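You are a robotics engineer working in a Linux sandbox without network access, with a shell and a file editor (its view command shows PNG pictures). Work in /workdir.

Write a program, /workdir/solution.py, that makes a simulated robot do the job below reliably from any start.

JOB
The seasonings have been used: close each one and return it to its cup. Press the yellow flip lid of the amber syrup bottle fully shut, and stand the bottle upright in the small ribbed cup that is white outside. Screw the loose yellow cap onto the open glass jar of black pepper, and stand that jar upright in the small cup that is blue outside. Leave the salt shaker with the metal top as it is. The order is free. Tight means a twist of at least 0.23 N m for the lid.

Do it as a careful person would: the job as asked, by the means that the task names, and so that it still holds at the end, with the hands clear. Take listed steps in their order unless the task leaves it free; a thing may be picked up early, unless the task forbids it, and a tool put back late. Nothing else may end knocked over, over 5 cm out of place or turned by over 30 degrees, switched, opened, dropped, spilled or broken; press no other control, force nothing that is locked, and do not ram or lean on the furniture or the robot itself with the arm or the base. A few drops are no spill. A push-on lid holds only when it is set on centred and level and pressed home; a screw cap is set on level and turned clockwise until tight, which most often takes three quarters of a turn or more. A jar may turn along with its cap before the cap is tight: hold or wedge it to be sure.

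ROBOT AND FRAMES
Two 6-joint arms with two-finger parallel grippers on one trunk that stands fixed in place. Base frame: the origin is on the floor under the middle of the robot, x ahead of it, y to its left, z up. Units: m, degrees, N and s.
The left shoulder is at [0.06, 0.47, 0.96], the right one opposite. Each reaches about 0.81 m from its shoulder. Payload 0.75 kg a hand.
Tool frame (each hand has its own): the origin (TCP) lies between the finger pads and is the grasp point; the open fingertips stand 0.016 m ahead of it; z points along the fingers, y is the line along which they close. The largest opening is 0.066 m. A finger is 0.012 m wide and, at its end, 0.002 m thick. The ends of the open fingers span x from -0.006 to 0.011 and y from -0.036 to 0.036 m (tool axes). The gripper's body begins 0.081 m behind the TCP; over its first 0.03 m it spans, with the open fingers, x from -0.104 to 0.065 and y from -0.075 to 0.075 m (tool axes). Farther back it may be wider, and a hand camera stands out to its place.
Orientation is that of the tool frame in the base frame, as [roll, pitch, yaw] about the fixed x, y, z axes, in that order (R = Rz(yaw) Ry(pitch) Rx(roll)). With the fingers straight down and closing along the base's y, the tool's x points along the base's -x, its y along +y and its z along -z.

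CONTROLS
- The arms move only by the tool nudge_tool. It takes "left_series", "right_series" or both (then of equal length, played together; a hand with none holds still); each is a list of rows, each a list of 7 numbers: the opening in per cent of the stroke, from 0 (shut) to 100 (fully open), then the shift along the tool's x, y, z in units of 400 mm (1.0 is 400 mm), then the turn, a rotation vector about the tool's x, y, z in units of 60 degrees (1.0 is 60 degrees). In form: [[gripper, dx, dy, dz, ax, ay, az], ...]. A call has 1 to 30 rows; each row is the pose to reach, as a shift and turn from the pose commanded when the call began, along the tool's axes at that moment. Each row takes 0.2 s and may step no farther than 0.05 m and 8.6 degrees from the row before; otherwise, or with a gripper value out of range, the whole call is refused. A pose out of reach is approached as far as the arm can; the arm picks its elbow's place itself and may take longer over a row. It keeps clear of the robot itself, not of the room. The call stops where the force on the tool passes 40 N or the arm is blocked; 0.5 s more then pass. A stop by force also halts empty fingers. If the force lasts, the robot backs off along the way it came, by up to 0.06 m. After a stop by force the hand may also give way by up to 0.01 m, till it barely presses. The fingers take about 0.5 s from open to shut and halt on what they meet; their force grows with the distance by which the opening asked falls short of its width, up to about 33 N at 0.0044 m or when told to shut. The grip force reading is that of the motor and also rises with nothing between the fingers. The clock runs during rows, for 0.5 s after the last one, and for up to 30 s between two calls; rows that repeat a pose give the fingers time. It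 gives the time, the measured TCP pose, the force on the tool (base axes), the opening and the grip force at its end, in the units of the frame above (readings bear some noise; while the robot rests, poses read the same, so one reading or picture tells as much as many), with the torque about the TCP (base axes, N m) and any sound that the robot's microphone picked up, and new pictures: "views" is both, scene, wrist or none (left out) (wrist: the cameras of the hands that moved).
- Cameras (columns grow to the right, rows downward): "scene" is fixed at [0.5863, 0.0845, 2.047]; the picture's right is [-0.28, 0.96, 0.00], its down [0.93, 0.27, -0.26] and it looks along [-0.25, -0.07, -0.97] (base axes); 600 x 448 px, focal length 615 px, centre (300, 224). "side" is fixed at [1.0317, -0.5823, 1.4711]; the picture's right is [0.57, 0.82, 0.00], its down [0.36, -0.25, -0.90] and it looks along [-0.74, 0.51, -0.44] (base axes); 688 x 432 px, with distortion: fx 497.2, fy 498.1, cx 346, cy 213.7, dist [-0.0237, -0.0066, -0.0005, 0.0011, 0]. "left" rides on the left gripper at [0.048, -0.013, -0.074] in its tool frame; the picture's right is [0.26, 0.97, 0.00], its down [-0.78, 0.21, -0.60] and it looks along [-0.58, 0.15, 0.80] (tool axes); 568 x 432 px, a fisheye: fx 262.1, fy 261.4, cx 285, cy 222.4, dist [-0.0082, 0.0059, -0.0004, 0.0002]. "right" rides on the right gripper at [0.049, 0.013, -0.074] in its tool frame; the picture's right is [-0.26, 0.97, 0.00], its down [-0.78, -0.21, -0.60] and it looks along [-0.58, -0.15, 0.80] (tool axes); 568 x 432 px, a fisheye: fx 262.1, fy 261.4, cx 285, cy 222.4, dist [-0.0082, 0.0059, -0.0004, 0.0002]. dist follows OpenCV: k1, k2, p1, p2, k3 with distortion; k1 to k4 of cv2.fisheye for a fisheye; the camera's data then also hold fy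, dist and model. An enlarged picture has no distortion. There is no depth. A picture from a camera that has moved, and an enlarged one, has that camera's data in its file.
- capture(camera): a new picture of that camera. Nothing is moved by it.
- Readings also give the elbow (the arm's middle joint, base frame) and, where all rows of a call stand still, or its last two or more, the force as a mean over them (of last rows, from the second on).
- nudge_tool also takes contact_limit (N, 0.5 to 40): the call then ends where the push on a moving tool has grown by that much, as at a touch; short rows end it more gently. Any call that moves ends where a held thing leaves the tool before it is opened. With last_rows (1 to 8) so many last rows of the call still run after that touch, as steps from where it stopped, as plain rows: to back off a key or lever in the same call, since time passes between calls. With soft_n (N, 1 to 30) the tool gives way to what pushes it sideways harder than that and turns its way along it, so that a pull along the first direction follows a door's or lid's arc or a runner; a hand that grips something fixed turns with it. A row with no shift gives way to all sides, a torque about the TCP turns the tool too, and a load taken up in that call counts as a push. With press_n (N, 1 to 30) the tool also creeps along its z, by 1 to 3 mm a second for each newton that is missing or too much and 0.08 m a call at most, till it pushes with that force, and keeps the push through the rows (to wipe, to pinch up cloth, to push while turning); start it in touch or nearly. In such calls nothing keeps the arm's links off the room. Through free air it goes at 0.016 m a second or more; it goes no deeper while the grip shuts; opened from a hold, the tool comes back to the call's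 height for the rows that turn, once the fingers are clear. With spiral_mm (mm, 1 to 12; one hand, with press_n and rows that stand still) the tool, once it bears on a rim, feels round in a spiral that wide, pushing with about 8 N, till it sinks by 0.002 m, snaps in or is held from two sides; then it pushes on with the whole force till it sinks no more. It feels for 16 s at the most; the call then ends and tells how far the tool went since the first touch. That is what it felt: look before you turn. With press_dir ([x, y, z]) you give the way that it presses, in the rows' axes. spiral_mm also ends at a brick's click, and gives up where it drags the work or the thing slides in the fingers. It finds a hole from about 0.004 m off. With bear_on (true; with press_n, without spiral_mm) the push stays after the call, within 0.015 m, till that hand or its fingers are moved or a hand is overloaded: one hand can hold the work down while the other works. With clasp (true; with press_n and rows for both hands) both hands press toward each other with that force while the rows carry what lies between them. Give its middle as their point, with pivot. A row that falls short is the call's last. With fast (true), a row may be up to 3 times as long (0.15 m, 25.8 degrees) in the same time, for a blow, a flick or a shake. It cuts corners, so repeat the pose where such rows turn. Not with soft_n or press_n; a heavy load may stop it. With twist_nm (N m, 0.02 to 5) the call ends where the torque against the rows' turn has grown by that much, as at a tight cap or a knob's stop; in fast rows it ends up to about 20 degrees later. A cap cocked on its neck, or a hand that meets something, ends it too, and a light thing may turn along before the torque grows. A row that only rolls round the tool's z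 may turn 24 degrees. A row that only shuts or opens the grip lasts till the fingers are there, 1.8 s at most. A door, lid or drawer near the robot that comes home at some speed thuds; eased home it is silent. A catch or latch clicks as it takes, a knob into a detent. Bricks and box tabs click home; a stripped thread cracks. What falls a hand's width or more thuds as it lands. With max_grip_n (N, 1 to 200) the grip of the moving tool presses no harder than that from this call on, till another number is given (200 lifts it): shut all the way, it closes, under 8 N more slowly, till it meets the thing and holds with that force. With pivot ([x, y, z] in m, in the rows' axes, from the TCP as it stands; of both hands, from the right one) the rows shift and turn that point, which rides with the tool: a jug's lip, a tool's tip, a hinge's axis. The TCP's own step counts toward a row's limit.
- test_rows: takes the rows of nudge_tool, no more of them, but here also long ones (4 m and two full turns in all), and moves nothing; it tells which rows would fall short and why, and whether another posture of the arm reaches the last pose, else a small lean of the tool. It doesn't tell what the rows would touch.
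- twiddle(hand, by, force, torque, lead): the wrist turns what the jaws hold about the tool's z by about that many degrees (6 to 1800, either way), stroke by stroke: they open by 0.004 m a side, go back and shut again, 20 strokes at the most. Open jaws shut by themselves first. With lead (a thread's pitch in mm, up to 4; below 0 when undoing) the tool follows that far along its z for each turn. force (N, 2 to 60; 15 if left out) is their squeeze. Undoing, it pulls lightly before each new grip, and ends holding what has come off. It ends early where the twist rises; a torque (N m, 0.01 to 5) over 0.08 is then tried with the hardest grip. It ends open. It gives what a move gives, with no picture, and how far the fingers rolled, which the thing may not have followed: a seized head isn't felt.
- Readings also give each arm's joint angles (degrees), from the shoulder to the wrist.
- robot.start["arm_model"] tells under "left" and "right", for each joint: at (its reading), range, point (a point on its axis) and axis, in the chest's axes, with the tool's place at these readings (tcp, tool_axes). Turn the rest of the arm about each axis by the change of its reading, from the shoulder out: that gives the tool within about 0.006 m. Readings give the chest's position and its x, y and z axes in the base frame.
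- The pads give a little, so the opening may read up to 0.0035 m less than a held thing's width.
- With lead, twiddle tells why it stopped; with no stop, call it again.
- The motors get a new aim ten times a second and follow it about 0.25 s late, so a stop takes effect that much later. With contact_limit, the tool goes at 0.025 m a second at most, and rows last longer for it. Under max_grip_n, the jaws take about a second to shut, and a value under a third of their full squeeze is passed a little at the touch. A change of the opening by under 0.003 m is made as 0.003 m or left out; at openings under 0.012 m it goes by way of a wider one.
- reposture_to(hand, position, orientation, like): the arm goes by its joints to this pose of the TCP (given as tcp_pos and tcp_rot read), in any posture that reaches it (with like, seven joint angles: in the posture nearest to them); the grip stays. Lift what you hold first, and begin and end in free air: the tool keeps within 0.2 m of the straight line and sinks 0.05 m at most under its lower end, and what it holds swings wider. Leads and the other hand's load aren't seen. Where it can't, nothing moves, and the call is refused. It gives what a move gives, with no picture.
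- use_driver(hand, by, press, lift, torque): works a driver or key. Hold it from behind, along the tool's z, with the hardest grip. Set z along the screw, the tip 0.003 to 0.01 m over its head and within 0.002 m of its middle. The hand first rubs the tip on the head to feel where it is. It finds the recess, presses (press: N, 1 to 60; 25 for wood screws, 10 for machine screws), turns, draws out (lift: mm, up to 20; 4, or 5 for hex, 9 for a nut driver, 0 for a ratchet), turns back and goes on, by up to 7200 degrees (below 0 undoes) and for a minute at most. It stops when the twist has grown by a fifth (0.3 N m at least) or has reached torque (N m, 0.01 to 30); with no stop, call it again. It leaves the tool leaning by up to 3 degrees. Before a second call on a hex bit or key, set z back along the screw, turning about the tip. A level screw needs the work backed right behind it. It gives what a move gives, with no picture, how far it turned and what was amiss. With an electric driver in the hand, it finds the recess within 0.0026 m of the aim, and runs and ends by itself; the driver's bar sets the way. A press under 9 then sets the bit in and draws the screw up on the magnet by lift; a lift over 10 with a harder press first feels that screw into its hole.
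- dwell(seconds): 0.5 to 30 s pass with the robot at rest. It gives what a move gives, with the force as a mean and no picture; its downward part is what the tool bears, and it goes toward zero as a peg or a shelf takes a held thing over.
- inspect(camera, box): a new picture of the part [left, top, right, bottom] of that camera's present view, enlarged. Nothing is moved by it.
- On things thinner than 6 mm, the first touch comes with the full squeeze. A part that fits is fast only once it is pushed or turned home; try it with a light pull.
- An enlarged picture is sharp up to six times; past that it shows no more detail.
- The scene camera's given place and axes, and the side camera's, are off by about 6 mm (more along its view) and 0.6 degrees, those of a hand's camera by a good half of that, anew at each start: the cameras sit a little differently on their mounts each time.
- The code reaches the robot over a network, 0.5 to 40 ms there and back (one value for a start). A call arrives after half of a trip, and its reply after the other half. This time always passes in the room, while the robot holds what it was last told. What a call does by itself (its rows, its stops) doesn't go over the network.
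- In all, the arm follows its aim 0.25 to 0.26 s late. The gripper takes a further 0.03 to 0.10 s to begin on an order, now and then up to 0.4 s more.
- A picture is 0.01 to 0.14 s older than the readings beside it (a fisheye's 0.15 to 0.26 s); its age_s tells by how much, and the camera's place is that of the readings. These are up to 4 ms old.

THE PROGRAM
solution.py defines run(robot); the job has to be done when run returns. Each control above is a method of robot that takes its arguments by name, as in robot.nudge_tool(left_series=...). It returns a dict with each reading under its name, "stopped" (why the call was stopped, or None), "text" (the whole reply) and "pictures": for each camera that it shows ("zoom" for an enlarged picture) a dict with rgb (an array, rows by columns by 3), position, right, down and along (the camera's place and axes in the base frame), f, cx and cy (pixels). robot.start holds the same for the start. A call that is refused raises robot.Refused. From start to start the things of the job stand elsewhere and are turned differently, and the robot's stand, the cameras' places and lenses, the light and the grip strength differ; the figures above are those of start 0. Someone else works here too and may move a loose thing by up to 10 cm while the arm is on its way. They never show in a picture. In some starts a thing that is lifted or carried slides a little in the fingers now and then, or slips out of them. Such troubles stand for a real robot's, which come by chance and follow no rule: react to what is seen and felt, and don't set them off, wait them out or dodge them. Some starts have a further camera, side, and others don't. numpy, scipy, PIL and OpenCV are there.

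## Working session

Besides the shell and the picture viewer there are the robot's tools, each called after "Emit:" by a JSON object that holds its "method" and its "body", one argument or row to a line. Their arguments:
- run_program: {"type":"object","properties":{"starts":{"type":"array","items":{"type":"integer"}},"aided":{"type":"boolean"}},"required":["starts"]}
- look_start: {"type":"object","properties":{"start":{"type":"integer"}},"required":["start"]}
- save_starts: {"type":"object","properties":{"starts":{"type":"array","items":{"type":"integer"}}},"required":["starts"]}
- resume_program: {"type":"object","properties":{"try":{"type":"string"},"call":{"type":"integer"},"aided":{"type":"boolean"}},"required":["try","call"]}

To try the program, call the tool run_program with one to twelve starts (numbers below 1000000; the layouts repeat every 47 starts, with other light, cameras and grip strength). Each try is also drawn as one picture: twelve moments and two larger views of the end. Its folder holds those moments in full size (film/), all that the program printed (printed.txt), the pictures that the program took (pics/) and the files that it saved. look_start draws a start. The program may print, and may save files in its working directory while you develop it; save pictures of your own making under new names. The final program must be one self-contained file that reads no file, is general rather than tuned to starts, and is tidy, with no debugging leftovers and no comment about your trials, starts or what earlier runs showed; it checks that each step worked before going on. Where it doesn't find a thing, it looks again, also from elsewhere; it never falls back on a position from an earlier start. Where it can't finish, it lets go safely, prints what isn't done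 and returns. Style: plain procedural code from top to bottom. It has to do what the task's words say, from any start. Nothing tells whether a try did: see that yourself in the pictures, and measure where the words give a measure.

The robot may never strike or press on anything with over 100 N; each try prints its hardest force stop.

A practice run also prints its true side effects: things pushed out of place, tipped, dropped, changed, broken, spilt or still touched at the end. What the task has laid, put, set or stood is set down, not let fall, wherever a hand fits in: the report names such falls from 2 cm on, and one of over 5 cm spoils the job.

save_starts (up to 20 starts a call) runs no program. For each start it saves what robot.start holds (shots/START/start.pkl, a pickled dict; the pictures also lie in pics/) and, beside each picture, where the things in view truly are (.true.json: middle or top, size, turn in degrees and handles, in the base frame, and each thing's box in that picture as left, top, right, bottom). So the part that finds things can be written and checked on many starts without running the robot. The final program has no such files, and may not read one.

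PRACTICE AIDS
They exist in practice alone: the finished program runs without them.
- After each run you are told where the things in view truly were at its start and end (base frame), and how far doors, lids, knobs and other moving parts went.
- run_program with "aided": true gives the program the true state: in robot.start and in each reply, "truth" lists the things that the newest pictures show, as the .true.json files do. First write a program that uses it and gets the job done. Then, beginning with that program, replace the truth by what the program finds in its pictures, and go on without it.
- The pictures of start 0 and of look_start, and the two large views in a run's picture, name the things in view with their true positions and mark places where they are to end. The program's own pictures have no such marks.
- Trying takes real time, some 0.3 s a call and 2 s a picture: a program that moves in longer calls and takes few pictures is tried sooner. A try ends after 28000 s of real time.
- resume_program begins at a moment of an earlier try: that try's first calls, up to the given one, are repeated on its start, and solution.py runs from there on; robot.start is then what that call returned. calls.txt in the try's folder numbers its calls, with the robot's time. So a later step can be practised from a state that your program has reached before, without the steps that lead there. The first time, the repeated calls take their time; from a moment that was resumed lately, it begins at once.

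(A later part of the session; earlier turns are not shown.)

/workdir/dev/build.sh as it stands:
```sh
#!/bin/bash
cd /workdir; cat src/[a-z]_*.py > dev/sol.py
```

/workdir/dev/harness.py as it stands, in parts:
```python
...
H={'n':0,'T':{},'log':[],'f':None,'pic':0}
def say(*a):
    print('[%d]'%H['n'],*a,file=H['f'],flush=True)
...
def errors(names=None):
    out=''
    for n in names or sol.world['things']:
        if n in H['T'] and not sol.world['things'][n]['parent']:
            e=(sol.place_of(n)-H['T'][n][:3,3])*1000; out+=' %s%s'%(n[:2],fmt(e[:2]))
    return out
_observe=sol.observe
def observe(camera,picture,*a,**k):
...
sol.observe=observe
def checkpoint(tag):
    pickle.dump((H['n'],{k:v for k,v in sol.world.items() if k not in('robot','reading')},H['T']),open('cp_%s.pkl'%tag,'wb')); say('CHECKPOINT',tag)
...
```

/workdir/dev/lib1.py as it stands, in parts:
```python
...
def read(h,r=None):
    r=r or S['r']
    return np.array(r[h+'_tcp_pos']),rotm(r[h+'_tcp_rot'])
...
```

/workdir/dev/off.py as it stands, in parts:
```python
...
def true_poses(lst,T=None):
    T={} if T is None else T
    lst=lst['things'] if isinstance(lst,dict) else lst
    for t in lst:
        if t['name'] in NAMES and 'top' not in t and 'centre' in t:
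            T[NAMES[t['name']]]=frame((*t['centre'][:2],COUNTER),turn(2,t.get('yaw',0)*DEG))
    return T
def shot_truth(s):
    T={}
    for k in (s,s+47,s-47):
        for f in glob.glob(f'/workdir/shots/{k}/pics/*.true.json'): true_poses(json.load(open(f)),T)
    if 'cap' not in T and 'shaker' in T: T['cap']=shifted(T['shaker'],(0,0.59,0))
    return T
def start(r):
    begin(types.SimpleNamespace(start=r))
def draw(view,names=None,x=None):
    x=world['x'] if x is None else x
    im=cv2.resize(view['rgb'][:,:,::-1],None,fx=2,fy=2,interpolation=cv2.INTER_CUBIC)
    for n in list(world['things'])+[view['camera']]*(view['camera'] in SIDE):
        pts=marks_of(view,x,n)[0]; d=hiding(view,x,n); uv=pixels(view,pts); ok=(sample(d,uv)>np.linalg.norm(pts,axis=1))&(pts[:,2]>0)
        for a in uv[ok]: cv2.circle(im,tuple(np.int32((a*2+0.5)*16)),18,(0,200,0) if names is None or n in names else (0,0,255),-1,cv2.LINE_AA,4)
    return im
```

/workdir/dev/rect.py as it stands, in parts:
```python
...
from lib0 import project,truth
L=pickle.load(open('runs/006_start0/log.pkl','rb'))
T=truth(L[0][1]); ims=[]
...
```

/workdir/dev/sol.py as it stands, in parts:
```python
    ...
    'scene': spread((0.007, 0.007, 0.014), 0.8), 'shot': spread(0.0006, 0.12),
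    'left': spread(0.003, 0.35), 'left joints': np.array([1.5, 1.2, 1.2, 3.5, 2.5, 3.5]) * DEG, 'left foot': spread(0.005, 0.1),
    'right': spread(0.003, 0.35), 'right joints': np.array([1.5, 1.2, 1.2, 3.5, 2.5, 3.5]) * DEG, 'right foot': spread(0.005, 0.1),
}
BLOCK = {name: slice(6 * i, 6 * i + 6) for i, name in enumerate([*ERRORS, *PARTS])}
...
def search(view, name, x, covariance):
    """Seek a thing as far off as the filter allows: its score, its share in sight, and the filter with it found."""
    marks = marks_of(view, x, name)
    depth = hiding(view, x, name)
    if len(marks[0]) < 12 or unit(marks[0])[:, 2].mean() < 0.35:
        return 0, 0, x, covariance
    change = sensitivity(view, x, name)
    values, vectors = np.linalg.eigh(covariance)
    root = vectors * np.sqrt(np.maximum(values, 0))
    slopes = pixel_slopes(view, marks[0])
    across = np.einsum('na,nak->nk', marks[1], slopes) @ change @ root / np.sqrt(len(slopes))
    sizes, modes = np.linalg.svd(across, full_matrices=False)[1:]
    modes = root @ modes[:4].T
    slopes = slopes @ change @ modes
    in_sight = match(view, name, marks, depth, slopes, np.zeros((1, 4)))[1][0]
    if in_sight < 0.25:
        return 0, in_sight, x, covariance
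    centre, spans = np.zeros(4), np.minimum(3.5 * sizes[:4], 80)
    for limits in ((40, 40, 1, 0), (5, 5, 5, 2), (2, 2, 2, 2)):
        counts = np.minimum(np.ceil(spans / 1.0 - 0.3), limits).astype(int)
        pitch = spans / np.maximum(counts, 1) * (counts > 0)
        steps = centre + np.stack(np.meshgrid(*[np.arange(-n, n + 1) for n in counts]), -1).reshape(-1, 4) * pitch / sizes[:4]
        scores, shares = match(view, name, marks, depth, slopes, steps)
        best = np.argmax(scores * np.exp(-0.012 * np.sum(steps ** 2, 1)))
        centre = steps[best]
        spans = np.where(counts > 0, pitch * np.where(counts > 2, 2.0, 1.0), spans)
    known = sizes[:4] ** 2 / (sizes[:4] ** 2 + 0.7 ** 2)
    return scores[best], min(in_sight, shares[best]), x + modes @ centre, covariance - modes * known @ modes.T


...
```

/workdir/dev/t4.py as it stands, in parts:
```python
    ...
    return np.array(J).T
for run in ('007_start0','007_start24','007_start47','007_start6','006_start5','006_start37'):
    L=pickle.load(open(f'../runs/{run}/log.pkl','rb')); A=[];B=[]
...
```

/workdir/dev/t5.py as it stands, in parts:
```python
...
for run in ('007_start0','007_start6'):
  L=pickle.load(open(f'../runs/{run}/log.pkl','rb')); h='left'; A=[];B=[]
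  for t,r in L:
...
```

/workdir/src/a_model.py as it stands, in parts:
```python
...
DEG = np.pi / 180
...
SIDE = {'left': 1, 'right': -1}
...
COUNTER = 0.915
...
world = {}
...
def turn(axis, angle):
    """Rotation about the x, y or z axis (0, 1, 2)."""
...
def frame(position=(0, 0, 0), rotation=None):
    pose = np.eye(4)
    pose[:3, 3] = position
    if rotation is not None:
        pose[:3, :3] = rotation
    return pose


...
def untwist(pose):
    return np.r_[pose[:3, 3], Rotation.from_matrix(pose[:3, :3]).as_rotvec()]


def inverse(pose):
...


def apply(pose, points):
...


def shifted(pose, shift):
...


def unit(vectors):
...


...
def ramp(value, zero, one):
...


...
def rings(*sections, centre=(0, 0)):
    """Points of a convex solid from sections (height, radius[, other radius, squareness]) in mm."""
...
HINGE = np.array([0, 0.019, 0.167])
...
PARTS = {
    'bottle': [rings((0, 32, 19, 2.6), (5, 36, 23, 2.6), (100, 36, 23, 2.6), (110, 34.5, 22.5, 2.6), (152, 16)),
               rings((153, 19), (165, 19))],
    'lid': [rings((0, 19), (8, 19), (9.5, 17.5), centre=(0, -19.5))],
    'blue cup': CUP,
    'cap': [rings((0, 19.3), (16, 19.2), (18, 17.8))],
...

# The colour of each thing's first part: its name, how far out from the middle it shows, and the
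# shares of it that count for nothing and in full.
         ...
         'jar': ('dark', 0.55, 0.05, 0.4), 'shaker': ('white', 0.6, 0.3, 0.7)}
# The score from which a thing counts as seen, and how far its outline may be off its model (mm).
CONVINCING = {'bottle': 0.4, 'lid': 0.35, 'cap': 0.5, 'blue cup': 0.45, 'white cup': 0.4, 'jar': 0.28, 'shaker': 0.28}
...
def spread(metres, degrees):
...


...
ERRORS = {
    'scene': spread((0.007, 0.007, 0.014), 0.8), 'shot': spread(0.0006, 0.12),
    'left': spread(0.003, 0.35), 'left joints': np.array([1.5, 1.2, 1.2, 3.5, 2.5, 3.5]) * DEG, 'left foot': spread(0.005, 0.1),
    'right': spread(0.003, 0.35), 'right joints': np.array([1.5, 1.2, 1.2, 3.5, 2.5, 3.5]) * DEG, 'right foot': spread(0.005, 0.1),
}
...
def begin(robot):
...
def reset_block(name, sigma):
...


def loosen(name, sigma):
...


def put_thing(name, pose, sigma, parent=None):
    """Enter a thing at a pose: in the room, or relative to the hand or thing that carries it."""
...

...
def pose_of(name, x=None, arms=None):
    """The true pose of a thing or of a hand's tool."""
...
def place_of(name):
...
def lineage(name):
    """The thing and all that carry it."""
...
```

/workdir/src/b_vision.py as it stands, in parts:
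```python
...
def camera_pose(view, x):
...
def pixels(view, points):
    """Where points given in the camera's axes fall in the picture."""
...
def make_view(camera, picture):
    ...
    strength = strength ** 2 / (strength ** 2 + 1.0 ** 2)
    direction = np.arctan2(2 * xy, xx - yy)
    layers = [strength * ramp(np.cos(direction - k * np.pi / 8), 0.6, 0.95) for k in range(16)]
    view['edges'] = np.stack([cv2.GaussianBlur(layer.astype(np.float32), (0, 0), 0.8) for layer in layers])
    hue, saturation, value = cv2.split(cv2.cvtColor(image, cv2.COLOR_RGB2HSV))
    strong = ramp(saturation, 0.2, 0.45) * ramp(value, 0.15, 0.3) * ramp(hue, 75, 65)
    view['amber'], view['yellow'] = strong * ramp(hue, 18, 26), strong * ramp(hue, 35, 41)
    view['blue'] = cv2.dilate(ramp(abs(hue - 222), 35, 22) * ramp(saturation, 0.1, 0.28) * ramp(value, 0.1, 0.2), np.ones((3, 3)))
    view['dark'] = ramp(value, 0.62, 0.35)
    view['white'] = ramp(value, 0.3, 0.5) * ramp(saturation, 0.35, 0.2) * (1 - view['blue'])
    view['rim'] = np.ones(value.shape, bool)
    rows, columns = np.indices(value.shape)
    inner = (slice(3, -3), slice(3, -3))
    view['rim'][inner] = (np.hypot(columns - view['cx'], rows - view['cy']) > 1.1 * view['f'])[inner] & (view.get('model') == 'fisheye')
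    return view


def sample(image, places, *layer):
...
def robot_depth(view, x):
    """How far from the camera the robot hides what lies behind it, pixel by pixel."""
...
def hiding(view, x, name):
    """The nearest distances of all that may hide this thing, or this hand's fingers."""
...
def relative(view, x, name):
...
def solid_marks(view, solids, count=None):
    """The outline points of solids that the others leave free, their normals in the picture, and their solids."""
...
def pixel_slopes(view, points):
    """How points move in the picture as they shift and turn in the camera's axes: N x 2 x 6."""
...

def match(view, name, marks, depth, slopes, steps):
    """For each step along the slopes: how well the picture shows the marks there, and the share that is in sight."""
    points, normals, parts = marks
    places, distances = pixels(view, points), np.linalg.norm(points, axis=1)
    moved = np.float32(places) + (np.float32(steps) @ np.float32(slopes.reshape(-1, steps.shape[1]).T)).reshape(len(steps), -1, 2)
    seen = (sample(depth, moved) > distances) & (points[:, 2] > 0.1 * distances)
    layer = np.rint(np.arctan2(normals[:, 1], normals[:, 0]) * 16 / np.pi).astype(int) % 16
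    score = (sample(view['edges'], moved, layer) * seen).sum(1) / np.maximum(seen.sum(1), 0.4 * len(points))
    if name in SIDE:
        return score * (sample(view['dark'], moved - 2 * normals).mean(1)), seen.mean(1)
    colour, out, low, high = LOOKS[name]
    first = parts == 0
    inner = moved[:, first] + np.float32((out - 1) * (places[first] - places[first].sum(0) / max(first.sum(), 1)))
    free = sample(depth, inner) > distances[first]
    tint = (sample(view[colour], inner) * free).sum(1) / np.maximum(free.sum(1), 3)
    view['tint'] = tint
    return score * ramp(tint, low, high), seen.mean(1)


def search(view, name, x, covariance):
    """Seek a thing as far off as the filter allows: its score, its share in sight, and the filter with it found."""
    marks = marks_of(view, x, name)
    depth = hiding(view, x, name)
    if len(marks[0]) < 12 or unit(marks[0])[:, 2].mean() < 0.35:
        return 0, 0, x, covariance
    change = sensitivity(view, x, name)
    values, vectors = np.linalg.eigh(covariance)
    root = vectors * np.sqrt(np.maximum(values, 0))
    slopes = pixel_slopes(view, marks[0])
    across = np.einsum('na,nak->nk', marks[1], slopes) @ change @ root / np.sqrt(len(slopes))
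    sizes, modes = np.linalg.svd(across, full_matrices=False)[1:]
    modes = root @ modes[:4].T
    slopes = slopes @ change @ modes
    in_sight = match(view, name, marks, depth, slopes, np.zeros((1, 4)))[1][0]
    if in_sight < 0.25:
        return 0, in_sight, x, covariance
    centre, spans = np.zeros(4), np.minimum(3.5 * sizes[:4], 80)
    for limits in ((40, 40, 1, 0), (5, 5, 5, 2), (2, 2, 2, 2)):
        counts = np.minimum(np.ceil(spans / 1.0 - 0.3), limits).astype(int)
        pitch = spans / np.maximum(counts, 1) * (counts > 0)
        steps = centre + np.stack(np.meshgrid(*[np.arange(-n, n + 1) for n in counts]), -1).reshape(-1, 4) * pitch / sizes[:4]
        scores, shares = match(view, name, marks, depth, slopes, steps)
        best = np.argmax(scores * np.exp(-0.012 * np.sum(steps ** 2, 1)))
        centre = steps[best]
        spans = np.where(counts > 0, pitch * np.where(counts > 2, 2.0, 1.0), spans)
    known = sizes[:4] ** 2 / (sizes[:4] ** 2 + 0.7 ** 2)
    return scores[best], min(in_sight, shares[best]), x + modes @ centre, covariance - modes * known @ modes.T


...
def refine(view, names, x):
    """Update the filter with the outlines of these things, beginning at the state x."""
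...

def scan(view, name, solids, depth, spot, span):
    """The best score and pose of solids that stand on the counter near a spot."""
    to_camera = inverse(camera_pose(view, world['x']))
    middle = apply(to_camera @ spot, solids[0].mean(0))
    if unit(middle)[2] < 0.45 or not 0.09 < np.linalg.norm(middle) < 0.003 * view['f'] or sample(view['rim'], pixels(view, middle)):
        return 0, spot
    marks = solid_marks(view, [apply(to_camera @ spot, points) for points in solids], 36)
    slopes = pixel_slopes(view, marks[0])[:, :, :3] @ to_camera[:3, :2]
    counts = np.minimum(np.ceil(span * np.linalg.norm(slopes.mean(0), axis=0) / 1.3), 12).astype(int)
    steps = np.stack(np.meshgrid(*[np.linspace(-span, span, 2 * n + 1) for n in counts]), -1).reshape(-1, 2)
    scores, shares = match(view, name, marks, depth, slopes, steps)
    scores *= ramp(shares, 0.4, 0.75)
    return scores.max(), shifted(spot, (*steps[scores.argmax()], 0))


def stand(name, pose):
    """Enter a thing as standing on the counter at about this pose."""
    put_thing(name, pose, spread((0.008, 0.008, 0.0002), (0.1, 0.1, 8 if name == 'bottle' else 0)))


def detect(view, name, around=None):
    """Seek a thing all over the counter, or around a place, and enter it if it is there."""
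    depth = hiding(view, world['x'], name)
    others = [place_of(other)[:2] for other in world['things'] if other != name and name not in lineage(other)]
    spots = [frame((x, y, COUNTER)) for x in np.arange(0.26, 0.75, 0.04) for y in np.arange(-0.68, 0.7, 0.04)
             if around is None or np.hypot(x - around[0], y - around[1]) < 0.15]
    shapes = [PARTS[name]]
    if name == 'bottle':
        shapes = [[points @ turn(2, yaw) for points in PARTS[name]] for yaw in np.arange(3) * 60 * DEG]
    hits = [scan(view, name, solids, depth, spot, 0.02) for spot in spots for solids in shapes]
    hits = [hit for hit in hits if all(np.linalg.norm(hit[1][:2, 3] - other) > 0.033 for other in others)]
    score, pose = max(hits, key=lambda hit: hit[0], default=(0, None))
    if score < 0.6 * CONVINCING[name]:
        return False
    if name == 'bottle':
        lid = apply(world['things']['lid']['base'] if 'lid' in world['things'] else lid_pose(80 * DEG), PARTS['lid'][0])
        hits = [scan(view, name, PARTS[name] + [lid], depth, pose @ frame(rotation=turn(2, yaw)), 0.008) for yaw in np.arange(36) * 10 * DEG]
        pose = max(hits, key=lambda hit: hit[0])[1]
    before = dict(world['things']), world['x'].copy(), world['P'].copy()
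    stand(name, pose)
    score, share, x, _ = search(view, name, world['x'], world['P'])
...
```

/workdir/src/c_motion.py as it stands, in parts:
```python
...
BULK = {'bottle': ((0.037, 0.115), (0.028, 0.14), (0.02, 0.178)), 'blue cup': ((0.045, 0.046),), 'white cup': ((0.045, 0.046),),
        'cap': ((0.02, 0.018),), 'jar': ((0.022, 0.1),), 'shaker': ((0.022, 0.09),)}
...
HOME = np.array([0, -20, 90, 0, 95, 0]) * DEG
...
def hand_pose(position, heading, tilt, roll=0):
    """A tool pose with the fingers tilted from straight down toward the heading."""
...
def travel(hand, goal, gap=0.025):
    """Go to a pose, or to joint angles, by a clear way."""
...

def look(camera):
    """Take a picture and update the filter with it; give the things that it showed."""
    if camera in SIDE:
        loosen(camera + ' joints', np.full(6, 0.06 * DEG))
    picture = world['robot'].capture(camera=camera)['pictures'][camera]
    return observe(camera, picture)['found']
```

View /workdir/dev/a.png

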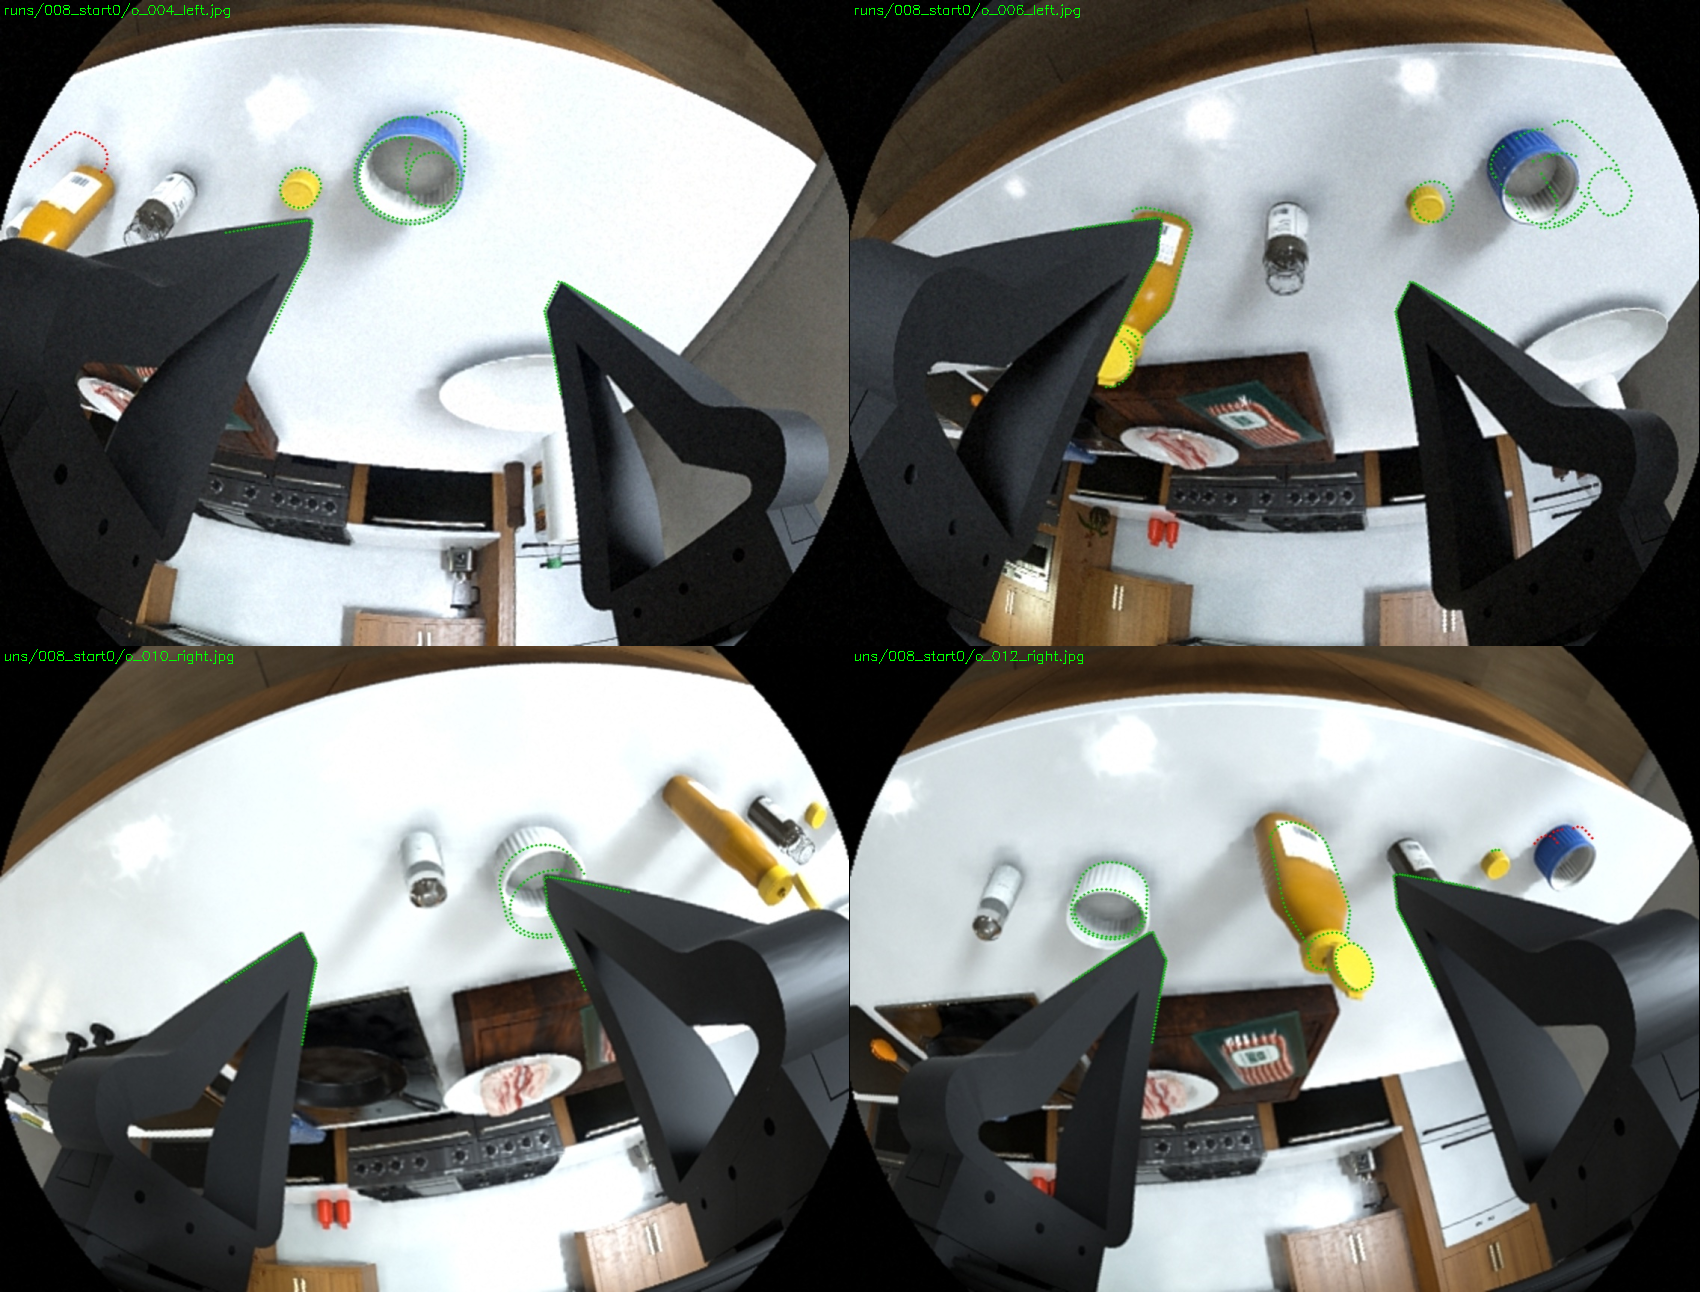

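```bash
cd /workdir; python - <<'EOF'
s=open('src/a_model.py').read()
a=s.index("# The colour of each thing's first part"); b=s.index('# The score from which')
s=s[:a]+'''# Points of each thing that show a colour, with the shares of that colour that count for nothing and in full.
LOOKS = {
    'bottle': [('amber', rings((10, 24, 13, 2), (95, 24, 13, 2), (125, 14))[::8], 0.35, 0.75)],
    'lid': [('yellow', rings((5, 11), centre=(0, -19.5))[::4], 0.3, 0.8)],
    'blue cup': [('blue', rings((30, 44))[::2], 0.05, 0.22)],
    'cap': [('yellow', rings((10, 12))[::4], 0.4, 0.85)],
    'jar': [('dark', rings((62, 10), (68, 6))[::5], 0.25, 0.7)],
    'white cup': [('white', rings((30, 43))[::2], 0.6, 0.9)],
    'shaker': [('white', rings((15, 10), (35, 9))[::5], 0.4, 0.8), ('dark', rings((78, 4), (76, 9))[::5], 0.0, 0.2)],
}
'''+s[b:]
open('src/a_model.py','w').write(s)

s=open('src/b_vision.py').read()
s=s.replace("view['dark'] = ramp(value, 0.62, 0.35)","view['dark'] = ramp(value, 0.6, 0.35) * (1 - view['blue'] * ramp(saturation, 0.3, 0.5))")
a=s.index("def match("); b=s.index("def search(")
s=s[:a]+'''def match(view, looks, pose, marks, depth, slopes, steps):
    """For each step along the slopes: how well the picture shows the marks there, and the share that is in sight."""
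    points, normals, _ = marks
    distances = np.linalg.norm(points, axis=1)
    moves = (np.float32(steps) @ np.float32(slopes.reshape(-1, steps.shape[1]).T)).reshape(len(steps), -1, 2)
    moved = np.float32(pixels(view, points)) + moves
    seen = (sample(depth, moved) > distances) & (points[:, 2] > 0.1 * distances)
    layer = np.rint(np.arctan2(normals[:, 1], normals[:, 0]) * 16 / np.pi).astype(int) % 16
    score = (sample(view['edges'], moved, layer) * seen).sum(1) / np.maximum(seen.sum(1), 0.4 * len(points))
    for colour, probes, low, high in looks:
        probes = apply(pose, probes)
        moved = np.float32(pixels(view, probes)) + moves.mean(1, keepdims=True)
        free = sample(depth, moved) > np.linalg.norm(probes, axis=1)
        score = score * ramp(((sample(view[colour], moved) * free).sum(1) + (low + high) / 2) / (free.sum(1) + 1), low, high)
    return score, seen.mean(1)


'''+s[b:]
s=s.replace("""    in_sight = match(view, name, marks,""","""    looks, pose = LOOKS.get(name, ()), relative(view, x, name)
    in_sight = match(view, looks, pose, marks,""").replace("""        scores, shares = match(view, name, marks, depth, slopes, steps)
        best""","""        scores, shares = match(view, looks, pose, marks, depth, slopes, steps)
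        best""")
s=s[:s.index("def scan(")]+'''def scan(view, name, solids, depth, spot, span):
    """The best score and pose of solids that stand on the bare counter near a spot."""
    to_camera = inverse(camera_pose(view, world['x']))
    middle = apply(to_camera @ spot, solids[0].mean(0))
    if unit(middle)[2] < 0.45 or not 0.09 < np.linalg.norm(middle) < 0.003 * view['f'] or sample(view['rim'], pixels(view, middle)):
        return 0, spot
    marks = solid_marks(view, [apply(to_camera @ spot, points) for points in solids], 36)
    slopes = pixel_slopes(view, marks[0])[:, :, :3] @ to_camera[:3, :2]
    counts = np.minimum(np.ceil(span * np.linalg.norm(slopes.mean(0), axis=0) / 1.3), 12).astype(int)
    steps = np.stack(np.meshgrid(*[np.linspace(-span, span, 2 * n + 1) for n in counts]), -1).reshape(-1, 2)
    ground = ('white', rings((0, 1000 * BULK[name][0][0] + 10))[::3], 0.15, 0.35)
    scores, shares = match(view, LOOKS[name] + [ground], to_camera @ spot, marks, depth, slopes, steps)
    scores *= ramp(shares, 0.3, 0.7)
    return scores.max(), shifted(spot, (*steps[scores.argmax()], 0))


def lid_pose(opening):
    return frame(HINGE, turn(0, -opening))


def candidates(view, name, around):
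    """The likeliest poses of a thing on the counter, all over it or around a place."""
    depth = hiding(view, world['x'], name)
    spots = [frame((x, y, COUNTER)) for x in np.arange(0.26, 0.75, 0.04) for y in np.arange(-0.68, 0.7, 0.04)
             if around is None or np.hypot(x - around[0], y - around[1]) < 0.15]
    shapes = [[points @ turn(2, yaw) for points in PARTS[name]] for yaw in np.arange(3 if name == 'bottle' else 1) * 60 * DEG]
    hits = sorted((scan(view, name, solids, depth, spot, 0.02) for spot in spots for solids in shapes), key=lambda hit: -hit[0])
    taken = [(place_of(other)[:2], 0.75 * (BULK[name][0][0] + BULK[other][0][0])) for other in world['things']
             if other in BULK and name not in lineage(other) and other not in view['missed']]
    poses = []
    for score, pose in hits:
        if score > 0.4 * CONVINCING[name] and len(poses) < 2 and all(np.linalg.norm(pose[:2, 3] - place) > gap for place, gap in taken):
            taken.append((pose[:2, 3], 0.03))
            if name == 'bottle':
                lid = apply(world['things']['lid']['base'] if 'lid' in world['things'] else lid_pose(80 * DEG), PARTS['lid'][0])
                turned = [pose @ frame(rotation=turn(2, yaw)) for yaw in np.arange(36) * 10 * DEG]
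                pose = max((scan(view, name, PARTS[name] + [lid], depth, spot, 0.008) for spot in turned), key=lambda hit: hit[0])[1]
            poses.append(pose)
    return poses


def stand(name, pose, doubt=0.008):
    """Enter a thing as standing on the counter at about this pose."""
    put_thing(name, pose, spread((doubt, doubt, 0.0002), (0.1, 0.1, 1000 * doubt if name == 'bottle' else 0)))


def detect(views, name, around=None):
    """Seek a thing in these pictures and enter it where they agree that it is; tell whether they do."""
    before = dict(world['things']), world['x'].copy(), world['P'].copy()
    best = 0.2 * CONVINCING[name], None, None
    for view, pose in [(view, pose) for view in views for pose in candidates(view, name, around)]:
        stand(name, pose)
        results = [search(each, name, world['x'], world['P']) for each in views]
        votes = sum((score - CONVINCING[name]) * ramp(share, 0.25, 0.8) for score, share, _, _ in results)
        views[-1]['notes'].append(f'?{name}@{pose[0, 3]:.2f},{pose[1, 3]:.2f} ' + ','.join(f'{r[0]:.2f}/{r[1]:.1f}' for r in results if r[1] > 0.25))
        if votes > best[0]:
            best = votes, view, pose
    world['things'], world['x'], world['P'] = before
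    _, view, pose = best
    if view is None:
        return False
    stand(name, pose)
    x = search(view, name, world['x'], world['P'])[2]
    loosen(name, spread((0.1, 0.1, 0), 0))
    if name == 'bottle' and 'lid' not in world['things']:
        put_thing('lid', lid_pose(80 * DEG), spread(0.0002, (4, 0.1, 0.1)), 'bottle')
    refine(view, [name] + ['lid'] * (name == 'bottle'), x)
    return True


def track(view, names):
    """Seek the things one after the other; give the scores of those found, those missed, and the state."""
    x, covariance, found, missed = world['x'], world['P'], {}, []
    notes = []
    for name in names:
        score, share, *filtered = search(view, name, x, covariance)
        if share > 0.25:
            notes.append(f'{name} {score:.2f}/{share:.1f}')
        if score > CONVINCING.get(name, 0.5):
            found[name] = score * share
            x, covariance = filtered
        elif share > 0.6:
            missed.append(name)
    return found, missed, x, notes


def observe(view):
    """Update the filter with the known things in a picture."""
    reset_block('shot', ERRORS['shot'])
    view['robot'] = robot_depth(view, world['x'])
    names, tries = [name for name in PARTS if name in world['things']], []
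    for first in range(max(len(names), 1)):
        tries.append(track(view, [view['camera']] * (view['camera'] in SIDE) + names[first:] + names[:first]))
        if not tries[-1][1]:
            break
    view['found'], view['missed'], x, view['notes'] = max(tries, key=lambda result: sum(result[0].values()))
    refine(view, list(view['found']), x)
    view['robot'] = robot_depth(view, world['x'])
    return view


def recalibrate(views):
    """Begin the filter afresh from where it stands, and feed it all these pictures."""
    for name in world['things']:
        if name != 'lid':
            stand(name, frame((*place_of(name)[:2], COUNTER), turn(2, untwist(pose_of(name))[5])))
    for name, sigma in ERRORS.items():
        reset_block(name, sigma)
    for view in views:
        observe(view)
'''
open('src/b_vision.py','w').write(s)

s=open('src/c_motion.py').read()
s=s[:s.index("def look(")]+'''def shoot(camera):
    return make_view(camera, world['robot'].capture(camera=camera)['pictures'][camera])


def look(camera):
    """Take a picture and update the filter with it; what is not in its place is sought around it."""
    if camera in SIDE:
        loosen(camera + ' joints', np.full(6, 0.06 * DEG))
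    view = observe(shoot(camera))
    for name in view['missed']:
        if name in BULK and not world['things'][name]['parent'] and detect([view], name, place_of(name)):
            view['found'][name] = 1
    return view['found']
'''
open('src/c_motion.py','w').write(s)
EOF
cat > src/d_task.py <<'EOF'


# ---------------------------------------------------------------- finding the things

# Places above the counter to look from, for the left hand: the tool's position, its heading and its tilt.
LOOKOUTS = [((0.37, 0.36, 1.19), -10, 20), ((0.36, 0.20, 1.19), -50, 30), ((0.34, 0.10, 1.19), -15, 22)]


def identify(views):
    """Find the things that are still unknown in these pictures: first those with a telling colour."""
    for view in views:
        observe(view)
    for name in ('cap', 'bottle', 'blue cup', 'white cup', 'jar', 'shaker'):
        if name not in world['things'] and detect([view for view in views if view['camera'] in SIDE], name):
            for view in views:
                observe(view)


def survey():
    scene = observe(make_view('scene', world['robot'].start['pictures']['scene']))
    for name in ('cap', 'bottle', 'blue cup'):
        detect([scene], name)
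    for hand in SIDE:
        travel(hand, HOME)
    views = [scene]
    for hand, side in SIDE.items():
        for position, heading, tilt in LOOKOUTS:
            travel(hand, hand_pose(np.multiply(position, (1, side, 1)), side * heading * DEG, tilt * DEG), 0.04)
            views.append(shoot(hand))
        travel(hand, HOME)
    identify(views)
EOF
python - <<'EOF'
s=open('dev/harness.py').read()
a=s.index("_observe=sol.observe"); b=s.index("def checkpoint")
s=s[:a]+'''_observe=sol.observe; _detect=sol.detect; _make=sol.make_view
def make_view(c,p):
    v=_make(c,p); v['n']=H['n']; return v
def observe(v):
    t=time.time(); _observe(v)
    say('LOOK',v['n'],v['camera'],' '.join(v['notes']),'| err',errors(),'%.1fs'%(time.time()-t))
    cv2.imwrite(H.get('dir','.')+'/o_%03d_%s.jpg'%(v['n'],v['camera']),draw(v,v['found']))
    return v
def detect(views,name,*a):
    views[-1]['notes']=[]; t=time.time(); r=_detect(views,name,*a)
    say('DETECT',name,r,' '.join(views[-1]['notes']),errors([name]) if r else '','%.1fs'%(time.time()-t)); return r
sol.observe=observe; sol.detect=detect; sol.make_view=make_view
'''+s[b:]
open('dev/harness.py','w').write(s)
EOF
cat > dev/rep.py <<'EOF'
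# offline replay of the survey pictures of a run
import sys,os,types
import harness,sol
from harness import *
for run in sys.argv[1:]:
    L,T=pickle.load(open(f'/workdir/runs/{run}/log.pkl','rb')); d=f'/tmp/{run}'; os.makedirs(d,exist_ok=True)
    from off import shot_truth
    T={**shot_truth(int(run.split('start')[1])%47),**T}
    H.update(T=T,n=0,dir=d,f=open(d+'/log.txt','w'))
    r=L[0][2]; sol.begin(types.SimpleNamespace(start=r)); t=time.time()
    scene=sol.observe(sol.make_view('scene',r['pictures']['scene']))
    for n in ('cap','bottle','blue cup'): sol.detect([scene],n)
    views=[scene]
    for i,(k,a,r) in enumerate(L):
        H['n']=i
        if 'left_tcp_pos' in r: world['reading']=r
        if k=='capture' and len(views)<7: views.append(sol.make_view(a['camera'],r['pictures'][a['camera']]))
    sol.identify(views)
    print(run,sorted(set(PARTS)-set(world['things'])),errors(),'%.0fs'%(time.time()-t),flush=True)
EOF
bash dev/build.sh; cd dev; python rep.py 008_start{0,3,6,12,16,31}; grep DETECT /tmp/008_start{0,31}/log.txt | cut -c1-600
```

```text
008_start0 []  ca(-35.9 25.3) bo(-8.1 19.7) bl(7.6 44.7) wh(-11.0 19.3) ja(7.4 20.7) sh(0.0 16.5) 22s
008_start3 []  ca(20.9 9.0) bo(26.4 5.2) bl(14.8 7.6) wh(3.5 -7.4) ja(22.1 3.9) sh(24.2 -34.1) 30s
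008_start6 []  ca(62.4 -67.7) bo(1.3 4.8) bl(-10.7 1.4) wh(3.2 4.9) ja(8.0 -12.0) sh(0.1 6.0) 34s
008_start12 []  ca(-48.4 34.7) bo(-4.9 0.1) bl(3.9 2.9) wh(-16.1 -1.9) ja(1.7 -1.0) sh(35.0 530.4) 20s
008_start16 []  ca(97.0 -36.2) bo(27.1 -21.4) bl(83.4 -24.5) wh(1.1 -14.7) ja(10.4 -15.5) sh(7.0 -26.4) 22s
008_start31 []  ca(-31.6 32.0) bo(15.1 10.6) bl(13.1 38.5) wh(9.2 6.1) ja(2.2 4.1) sh(5.7 3.4) 21s
/tmp/008_start0/log.txt:[0] DETECT cap True ?cap@0.51,0.23 0.98/1.0 ?cap@0.47,-0.08 0.74/1.0  ca(-28.0 12.4) 0.5s
/tmp/008_start0/log.txt:[0] DETECT bottle True ?bottle@0.49,-0.03 0.77/1.0 ?bottle@0.53,0.24 0.37/1.0  bo(-18.6 22.4) 2.5s
/tmp/008_start0/log.txt:[0] DETECT blue cup True ?blue cup@0.47,0.38 0.91/1.0  bl(18.7 39.8) 0.8s
/tmp/008_start0/log.txt:[14] DETECT white cup True ?white cup@0.44,0.36 0.44/0.7,0.18/0.7 ?white cup@0.70,0.53 0.26/0.6,0.35/0.6 ?white cup@0.67,-0.11 0.30/0.7,0.26/0.8 ?white cup@0.68,0.05 0.32/1.0,0.33/0.5 ?white cup@0.53,-0.21 0.58/0.8,0.71/0.8 ?white cup@0.65,-0.19 0.36/0.7,0.40/0.3 ?white cup@0.56,-0.21 0.56/0.7,0.64/0.8 ?white cup@0.51,-0.21 0.63/0.8,0.71/0.8  wh(-12.7 16.8) 3.6s
/tmp/008_start0/log.txt:[14] DETECT jar True ?jar@0.44,0.39 0.29/0.9,0.31/0.8 ?jar@0.30,0.16 0.39/0.5,0.21/0.6,0.30/1.0 ?jar@0.51,0.11 0.57/1.0,0.43/0.4 ?jar@0.42,0.37 0.30/0.9,0.30/1.0 ?jar@0.50,-0.34 0.34/1.0,0.26/1.0 ?jar@0.44,0.02 0.09/0.3,0.18/0.8,0.47/0.4,0.12/0.7 ?jar@0.76,-0.70 0.39/0.6 ?jar@0.69,0.05 0.30/1.0,0.27/0.8  ja(11.7 13.5) 3.4s
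/tmp/008_start0/log.txt:[14] DETECT shaker True ?shaker@0.44,0.38 0.26/0.5,0.20/0.7 ?shaker@0.44,0.35 0.33/0.8,0.19/1.0 ?shaker@0.47,0.31 0.10/0.3,0.21/1.0 ?shaker@0.72,-0.18 0.23/0.8,0.25/1.0,0.24/0.4 ?shaker@0.51,-0.34 0.59/1.0,0.68/1.0 ?shaker@0.45,0.05 0.11/0.3,0.18/1.0,0.41/0.8,0.16/0.8 ?shaker@0.51,-0.34 0.58/1.0,0.69/1.0 ?shaker@0.48,-0.32 0.57/1.0,0.69/1.0  sh(8.0 14.9) 3.2s
/tmp/008_start31/log.txt:[0] DETECT cap True ?cap@0.45,0.38 0.96/1.0 ?cap@0.52,-0.03 0.67/1.0  ca(-45.9 30.6) 0.5s
/tmp/008_start31/log.txt:[0] DETECT bottle True ?bottle@0.53,0.03 0.74/1.0 ?bottle@0.47,0.40 0.38/1.0  bo(-1.7 11.1) 2.0s
/tmp/008_start31/log.txt:[0] DETECT blue cup True ?blue cup@0.43,0.52 0.92/1.0  bl(11.5 33.7) 0.7s
/tmp/008_start31/log.txt:[14] DETECT white cup True ?white cup@0.42,-0.06 0.32/0.7,0.84/0.4,0.51/1.0,0.51/1.0 ?white cup@0.38,0.48 0.30/1.0,0.21/0.4 ?white cup@0.43,-0.09 0.55/0.4,0.83/0.5,0.60/1.0,0.67/1.0 ?white cup@0.40,-0.06 0.36/0.5,0.82/0.4,0.56/1.0,0.67/1.0 ?white cup@0.42,-0.09 0.52/0.4,0.84/0.5,0.61/1.0,0.69/1.0 ?white cup@0.40,-0.14 0.31/0.4,0.55/1.0 ?white cup@0.42,-0.09 0.52/0.4,0.84/0.5,0.61/1.0,0.69/1.0 ?white cup@0.37,0.26 0.15/1.0,0.20/0.7,0.35/0.4  wh(4.1 8.0) 3.8s
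/tmp/008_start31/log.txt:[14] DETECT jar True ?jar@0.36,0.50 0.34/1.0 ?jar@0.73,0.22 0.28/0.6,0.32/0.4,0.27/0.9 ?jar@0.29,0.29 0.63/0.3,0.58/0.6,0.63/1.0 ?jar@0.63,-0.08 0.35/0.5,0.33/1.0 ?jar@0.28,-0.54 0.40/0.4 ?jar@0.45,-0.20 0.23/1.0,0.33/1.0 ?jar@0.31,0.29 0.53/0.5,0.57/0.6,0.63/1.0 ?jar@0.31,0.25 0.55/0.5,0.51/0.6,0.62/1.0  ja(3.5 14.0) 3.4s
/tmp/008_start31/log.txt:[14] DETECT shaker True ?shaker@0.42,0.45 0.29/0.8,0.21/0.8 ?shaker@0.38,0.44 0.26/1.0,0.14/0.7,0.09/0.3 ?shaker@0.66,-0.10 0.23/0.6,0.28/1.0 ?shaker@0.60,-0.06 0.34/0.5,0.25/1.0 ?shaker@0.45,-0.20 0.43/1.0,0.47/1.0 ?shaker@0.39,-0.14 0.30/1.0,0.17/0.9 ?shaker@0.46,-0.20 0.43/1.0,0.47/1.0 ?shaker@0.30,0.23 0.01/0.3,0.30/0.4,0.35/1.0  sh(5.8 3.7) 3.0s
```

```bash
cd /workdir/dev; cat > t6.py <<'EOF'
from off import *
import sol
R=[]
for run in ('006_start0','006_start5','006_start37'):
    L=pickle.load(open(f'../runs/{run}/log.pkl','rb')); T={}
    for t,r in L:
        if 'truth' in r: true_poses(r['truth'],T)
    start(L[0][1])
    for n in T: put_thing(n,T[n],spread((0.0004,0.0004,0.0001),(0.05,0.05,0.5*(n=='bottle'))))
    put_thing('lid',lid_pose(80*DEG),spread(0.0002,(1,0.1,0.1)),'bottle')
    nf=nm=0
    for t,r in L:
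        if 'left_tcp_pos' in r: world['reading']=r
        if t=='start': cams=['scene']
        elif t=='view': cams=[c for c in r['pictures'] if c in SIDE]
        else: continue
        for c in cams:
            if c in SIDE: loosen(c+' joints',np.full(6,0.06*DEG))
            v=observe(make_view(c,r['pictures'][c])); nf+=len(v['found']); nm+=len(v['missed'])
            if v['missed']: print(run,c,v['notes'])
            for n,(pl,nr,pts,off,w) in v.get('marks',{}).items():
                if n in PARTS:
                    loc=apply(inverse(relative(v,world['x'],n)),pts)*1000; d=np.linalg.norm(pts,axis=1)
                    vd=inverse(relative(v,world['x'],n))[:3,3]*1000
                    nl=np.c_[nr,0*off]  # approx normal in camera axes
                    ray=unit(pts); J=pixel_slopes(v,pts)[:,:,:3]; g=np.einsum('na,nak->nk',nr,J); sc=np.linalg.norm(g,axis=1)/1000
                    n3=unit(g)@relative(v,world['x'],n)[:3,:3]
                    R.append((n,c,loc,n3,sc,off,w))
    print(run,nf,nm,'L',world['x'][BLOCK['left joints']]/DEG,'R',world['x'][BLOCK['right joints']]/DEG,'foot',world['x'][BLOCK['left foot']][:3]*1000,world['x'][BLOCK['right foot']][:3]*1000,'scene',world['x'][BLOCK['scene']][:3]*1000,world['x'][BLOCK['scene']][3:]/DEG)
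    del L
pickle.dump(R,open('/tmp/res.pkl','wb'))
EOF
python t6.py; cat > t7.py <<'EOF'
from off import *
R=pickle.load(open('/tmp/res.pkl','rb'))
for n in PARTS:
    S=[r for r in R if r[0]==n and r[1]!='scene']
    loc,n3,sc,off,w=[np.concatenate([r[i] for r in S]) for i in range(2,7)]
    ok=w>0.4; print(n,len(S),'rms px %.2f'%np.sqrt(np.mean(off[ok]**2)),'scale',np.percentile(sc,[10,50,90]))
    zs=np.unique(np.round(PARTS[n][0][:,2]*1000)) ; edges={'bottle':[-1,3,8,30,60,90,105,115,125,135,145,152.5,158,166],'jar':[-1,2,10,40,69,73,79,85,95,101],'shaker':[-1,2,10,30,55,70,80,90]}.get(n) or np.r_[-1,(zs[1:]+zs[:-1])/2,99]
    for a,b in zip(edges,edges[1:]):
        m=ok&(loc[:,2]>a)&(loc[:,2]<=b)
        if 'cup' in n: m&=np.hypot(loc[:,0],loc[:,1])>40.8
        if m.sum()>25:
            A=np.c_[np.hypot(n3[m,0],n3[m,1])*sc[m],n3[m,2]*sc[m]]; f=np.linalg.solve(A.T@A+0.03*np.eye(2)*m.sum(),A.T@off[m])
            print('   z %5.1f..%5.1f n %4d dr %.2f dz %.2f  mean px %.2f res %.2f'%(a,b,m.sum(),*f,off[m].mean(),np.std(off[m]-A@f)))
    if 'cup' in n:
        m=ok&(np.hypot(loc[:,0],loc[:,1])<40.8); A=np.c_[np.hypot(n3[m,0],n3[m,1])*sc[m],n3[m,2]*sc[m]]; f=np.linalg.lstsq(A,off[m],rcond=None)[0]; print('   mouth',f,np.std(off[m]-A@f))
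EOF
python t7.py
```

```text
006_start0 169 0 L [-0.53 -0.25 -0.1   1.53  0.31  0.21] R [-0.31 -0.49 -0.43  1.15 -2.17  5.31] foot [ 1.03 -0.5  -5.87] [-12.68  -3.78  -6.39] scene [11.46  1.84 -6.73] [-0.84 -0.25  0.54]
006_start5 165 0 L [-1.31  0.25 -0.77  3.16 -2.38  1.65] R [-1.97 -1.2  -0.29  5.86  0.91 -1.91] foot [-10.22   0.85  -3.03] [-1.02 -4.38 -5.51] scene [12.92 -7.25 -6.64] [-0.2  -0.09  0.27]
006_start37 scene ['shaker 0.54/1.0', 'bottle 0.77/0.7', 'lid 0.76/1.0', 'blue cup 0.42/1.0', 'cap 0.96/1.0', 'jar 0.49/1.0', 'white cup 0.60/0.9']
006_start37 161 1 L [ 0.01 -0.31  1.28  1.55 -1.88 -1.66] R [-0.95 -0.71  0.28  2.71  1.87 -2.12] foot [-4.77 -5.02 11.24] [ 4.19 -2.72 -3.22] scene [  0.72  -6.67 -26.15] [ 0.81  0.87 -0.12]
bottle 61 rms px 0.82 scale [0.79 1.07 1.54]
   z  -1.0..  3.0 n  133 dr 0.30 dz 0.39  mean px -0.04 res 0.73
   z   3.0..  8.0 n  599 dr -0.25 dz -0.38  mean px -0.11 res 0.61
   z   8.0.. 30.0 n  358 dr -0.27 dz 0.00  mean px -0.27 res 0.72
   z  30.0.. 60.0 n  526 dr -0.14 dz 0.00  mean px -0.16 res 0.73
   z  60.0.. 90.0 n  565 dr -0.06 dz 0.00  mean px -0.13 res 0.76
   z  90.0..105.0 n  341 dr -0.20 dz -0.09  mean px -0.30 res 0.75
   z 105.0..115.0 n  286 dr -0.40 dz -0.19  mean px -0.56 res 0.68
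   z 115.0..125.0 n  166 dr -0.80 dz -0.03  mean px -0.93 res 0.63
   z 125.0..135.0 n  169 dr -0.59 dz -0.68  mean px -0.91 res 0.68
   z 135.0..145.0 n  185 dr -0.28 dz -0.98  mean px -0.70 res 0.80
   z 145.0..152.5 n   60 dr -0.65 dz 0.73  mean px -0.40 res 0.96
   z 152.5..158.0 n  582 dr 0.00 dz -0.37  mean px 0.29 res 0.77
   z 158.0..166.0 n  481 dr -0.12 dz 0.23  mean px 0.10 res 0.73
lid 36 rms px 0.71 scale [0.85 1.2  1.88]
   z  -1.0..  4.0 n  491 dr -0.00 dz -0.10  mean px 0.04 res 0.69
   z   4.0..  9.0 n  361 dr -0.13 dz -0.07  mean px -0.18 res 0.71
   z   9.0.. 99.0 n  227 dr -0.04 dz -0.19  mean px -0.23 res 0.64
blue cup 52 rms px 0.69 scale [0.48 0.96 1.3 ]
   z  -1.0..  1.5 n  371 dr -0.22 dz -0.12  mean px -0.05 res 0.57
   z   1.5.. 20.5 n  754 dr -0.28 dz -0.33  mean px -0.21 res 0.67
   z  20.5.. 40.5 n  216 dr -0.51 dz 0.02  mean px -0.49 res 0.63
   z  40.5.. 44.0 n  261 dr -0.21 dz 0.11  mean px -0.16 res 0.60
   z  44.0.. 45.5 n  702 dr 0.07 dz -0.07  mean px 0.00 res 0.59
   z  45.5.. 99.0 n  247 dr -0.36 dz -0.26  mean px -0.26 res 0.55
   mouth [0.37 0.33] 0.664030879372139
cap 58 rms px 0.56 scale [0.57 0.94 1.16]
   z  -1.0..  8.0 n  795 dr -0.12 dz -0.14  mean px -0.09 res 0.53
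   z   8.0.. 17.0 n  723 dr -0.25 dz 0.18  mean px -0.22 res 0.55
   z  17.0.. 99.0 n  239 dr 0.26 dz -0.41  mean px -0.13 res 0.51
jar 55 rms px 0.65 scale [0.76 1.01 1.42]
   z  -1.0..  2.0 n  172 dr -0.03 dz 0.83  mean px -0.53 res 0.61
   z   2.0.. 10.0 n  318 dr -0.22 dz 0.17  mean px -0.23 res 0.61
   z  10.0.. 40.0 n  416 dr 0.05 dz 0.00  mean px 0.03 res 0.69
   z  40.0.. 69.0 n  473 dr -0.19 dz 0.01  mean px -0.23 res 0.64
   z  69.0.. 73.0 n  203 dr -0.17 dz 0.04  mean px -0.20 res 0.61
   z  73.0.. 79.0 n   72 dr -0.14 dz 0.19  mean px -0.00 res 0.66
   z  79.0.. 85.0 n  507 dr -0.02 dz 0.06  mean px -0.05 res 0.62
   z  85.0.. 95.0 n  229 dr 0.14 dz -0.00  mean px 0.15 res 0.61
   z  95.0..101.0 n  634 dr -0.07 dz 0.08  mean px 0.01 res 0.57
white cup 56 rms px 0.63 scale [0.73 1.01 1.29]
   z  -1.0..  1.5 n  282 dr -0.05 dz -0.19  mean px 0.08 res 0.50
   z   1.5.. 20.5 n 1034 dr -0.17 dz -0.07  mean px -0.15 res 0.58
   z  20.5.. 40.5 n  246 dr -0.25 dz 0.02  mean px -0.24 res 0.58
   z  40.5.. 44.0 n  419 dr -0.18 dz 0.23  mean px -0.17 res 0.58
   z  44.0.. 45.5 n 1040 dr 0.11 dz 0.15  mean px 0.15 res 0.54
   z  45.5.. 99.0 n  256 dr -0.00 dz 0.05  mean px 0.02 res 0.81
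   mouth [0.31 0.45] 0.5408147078871528
shaker 43 rms px 0.64 scale [0.45 0.91 1.25]
   z  -1.0..  2.0 n  150 dr 0.19 dz -0.55  mean px 0.41 res 0.52
   z   2.0.. 10.0 n  258 dr -0.02 dz -0.32  mean px 0.05 res 0.62
   z  10.0.. 30.0 n  224 dr -0.02 dz 0.00  mean px -0.02 res 0.56
   z  30.0.. 55.0 n  270 dr -0.08 dz -0.00  mean px -0.07 res 0.57
   z  55.0.. 70.0 n  133 dr -0.25 dz -0.05  mean px -0.25 res 0.65
   z  70.0.. 80.0 n  245 dr -0.29 dz 0.63  mean px -0.09 res 0.69
   z  80.0.. 90.0 n  160 dr -0.06 dz 0.10  mean px 0.04 res 0.63
```

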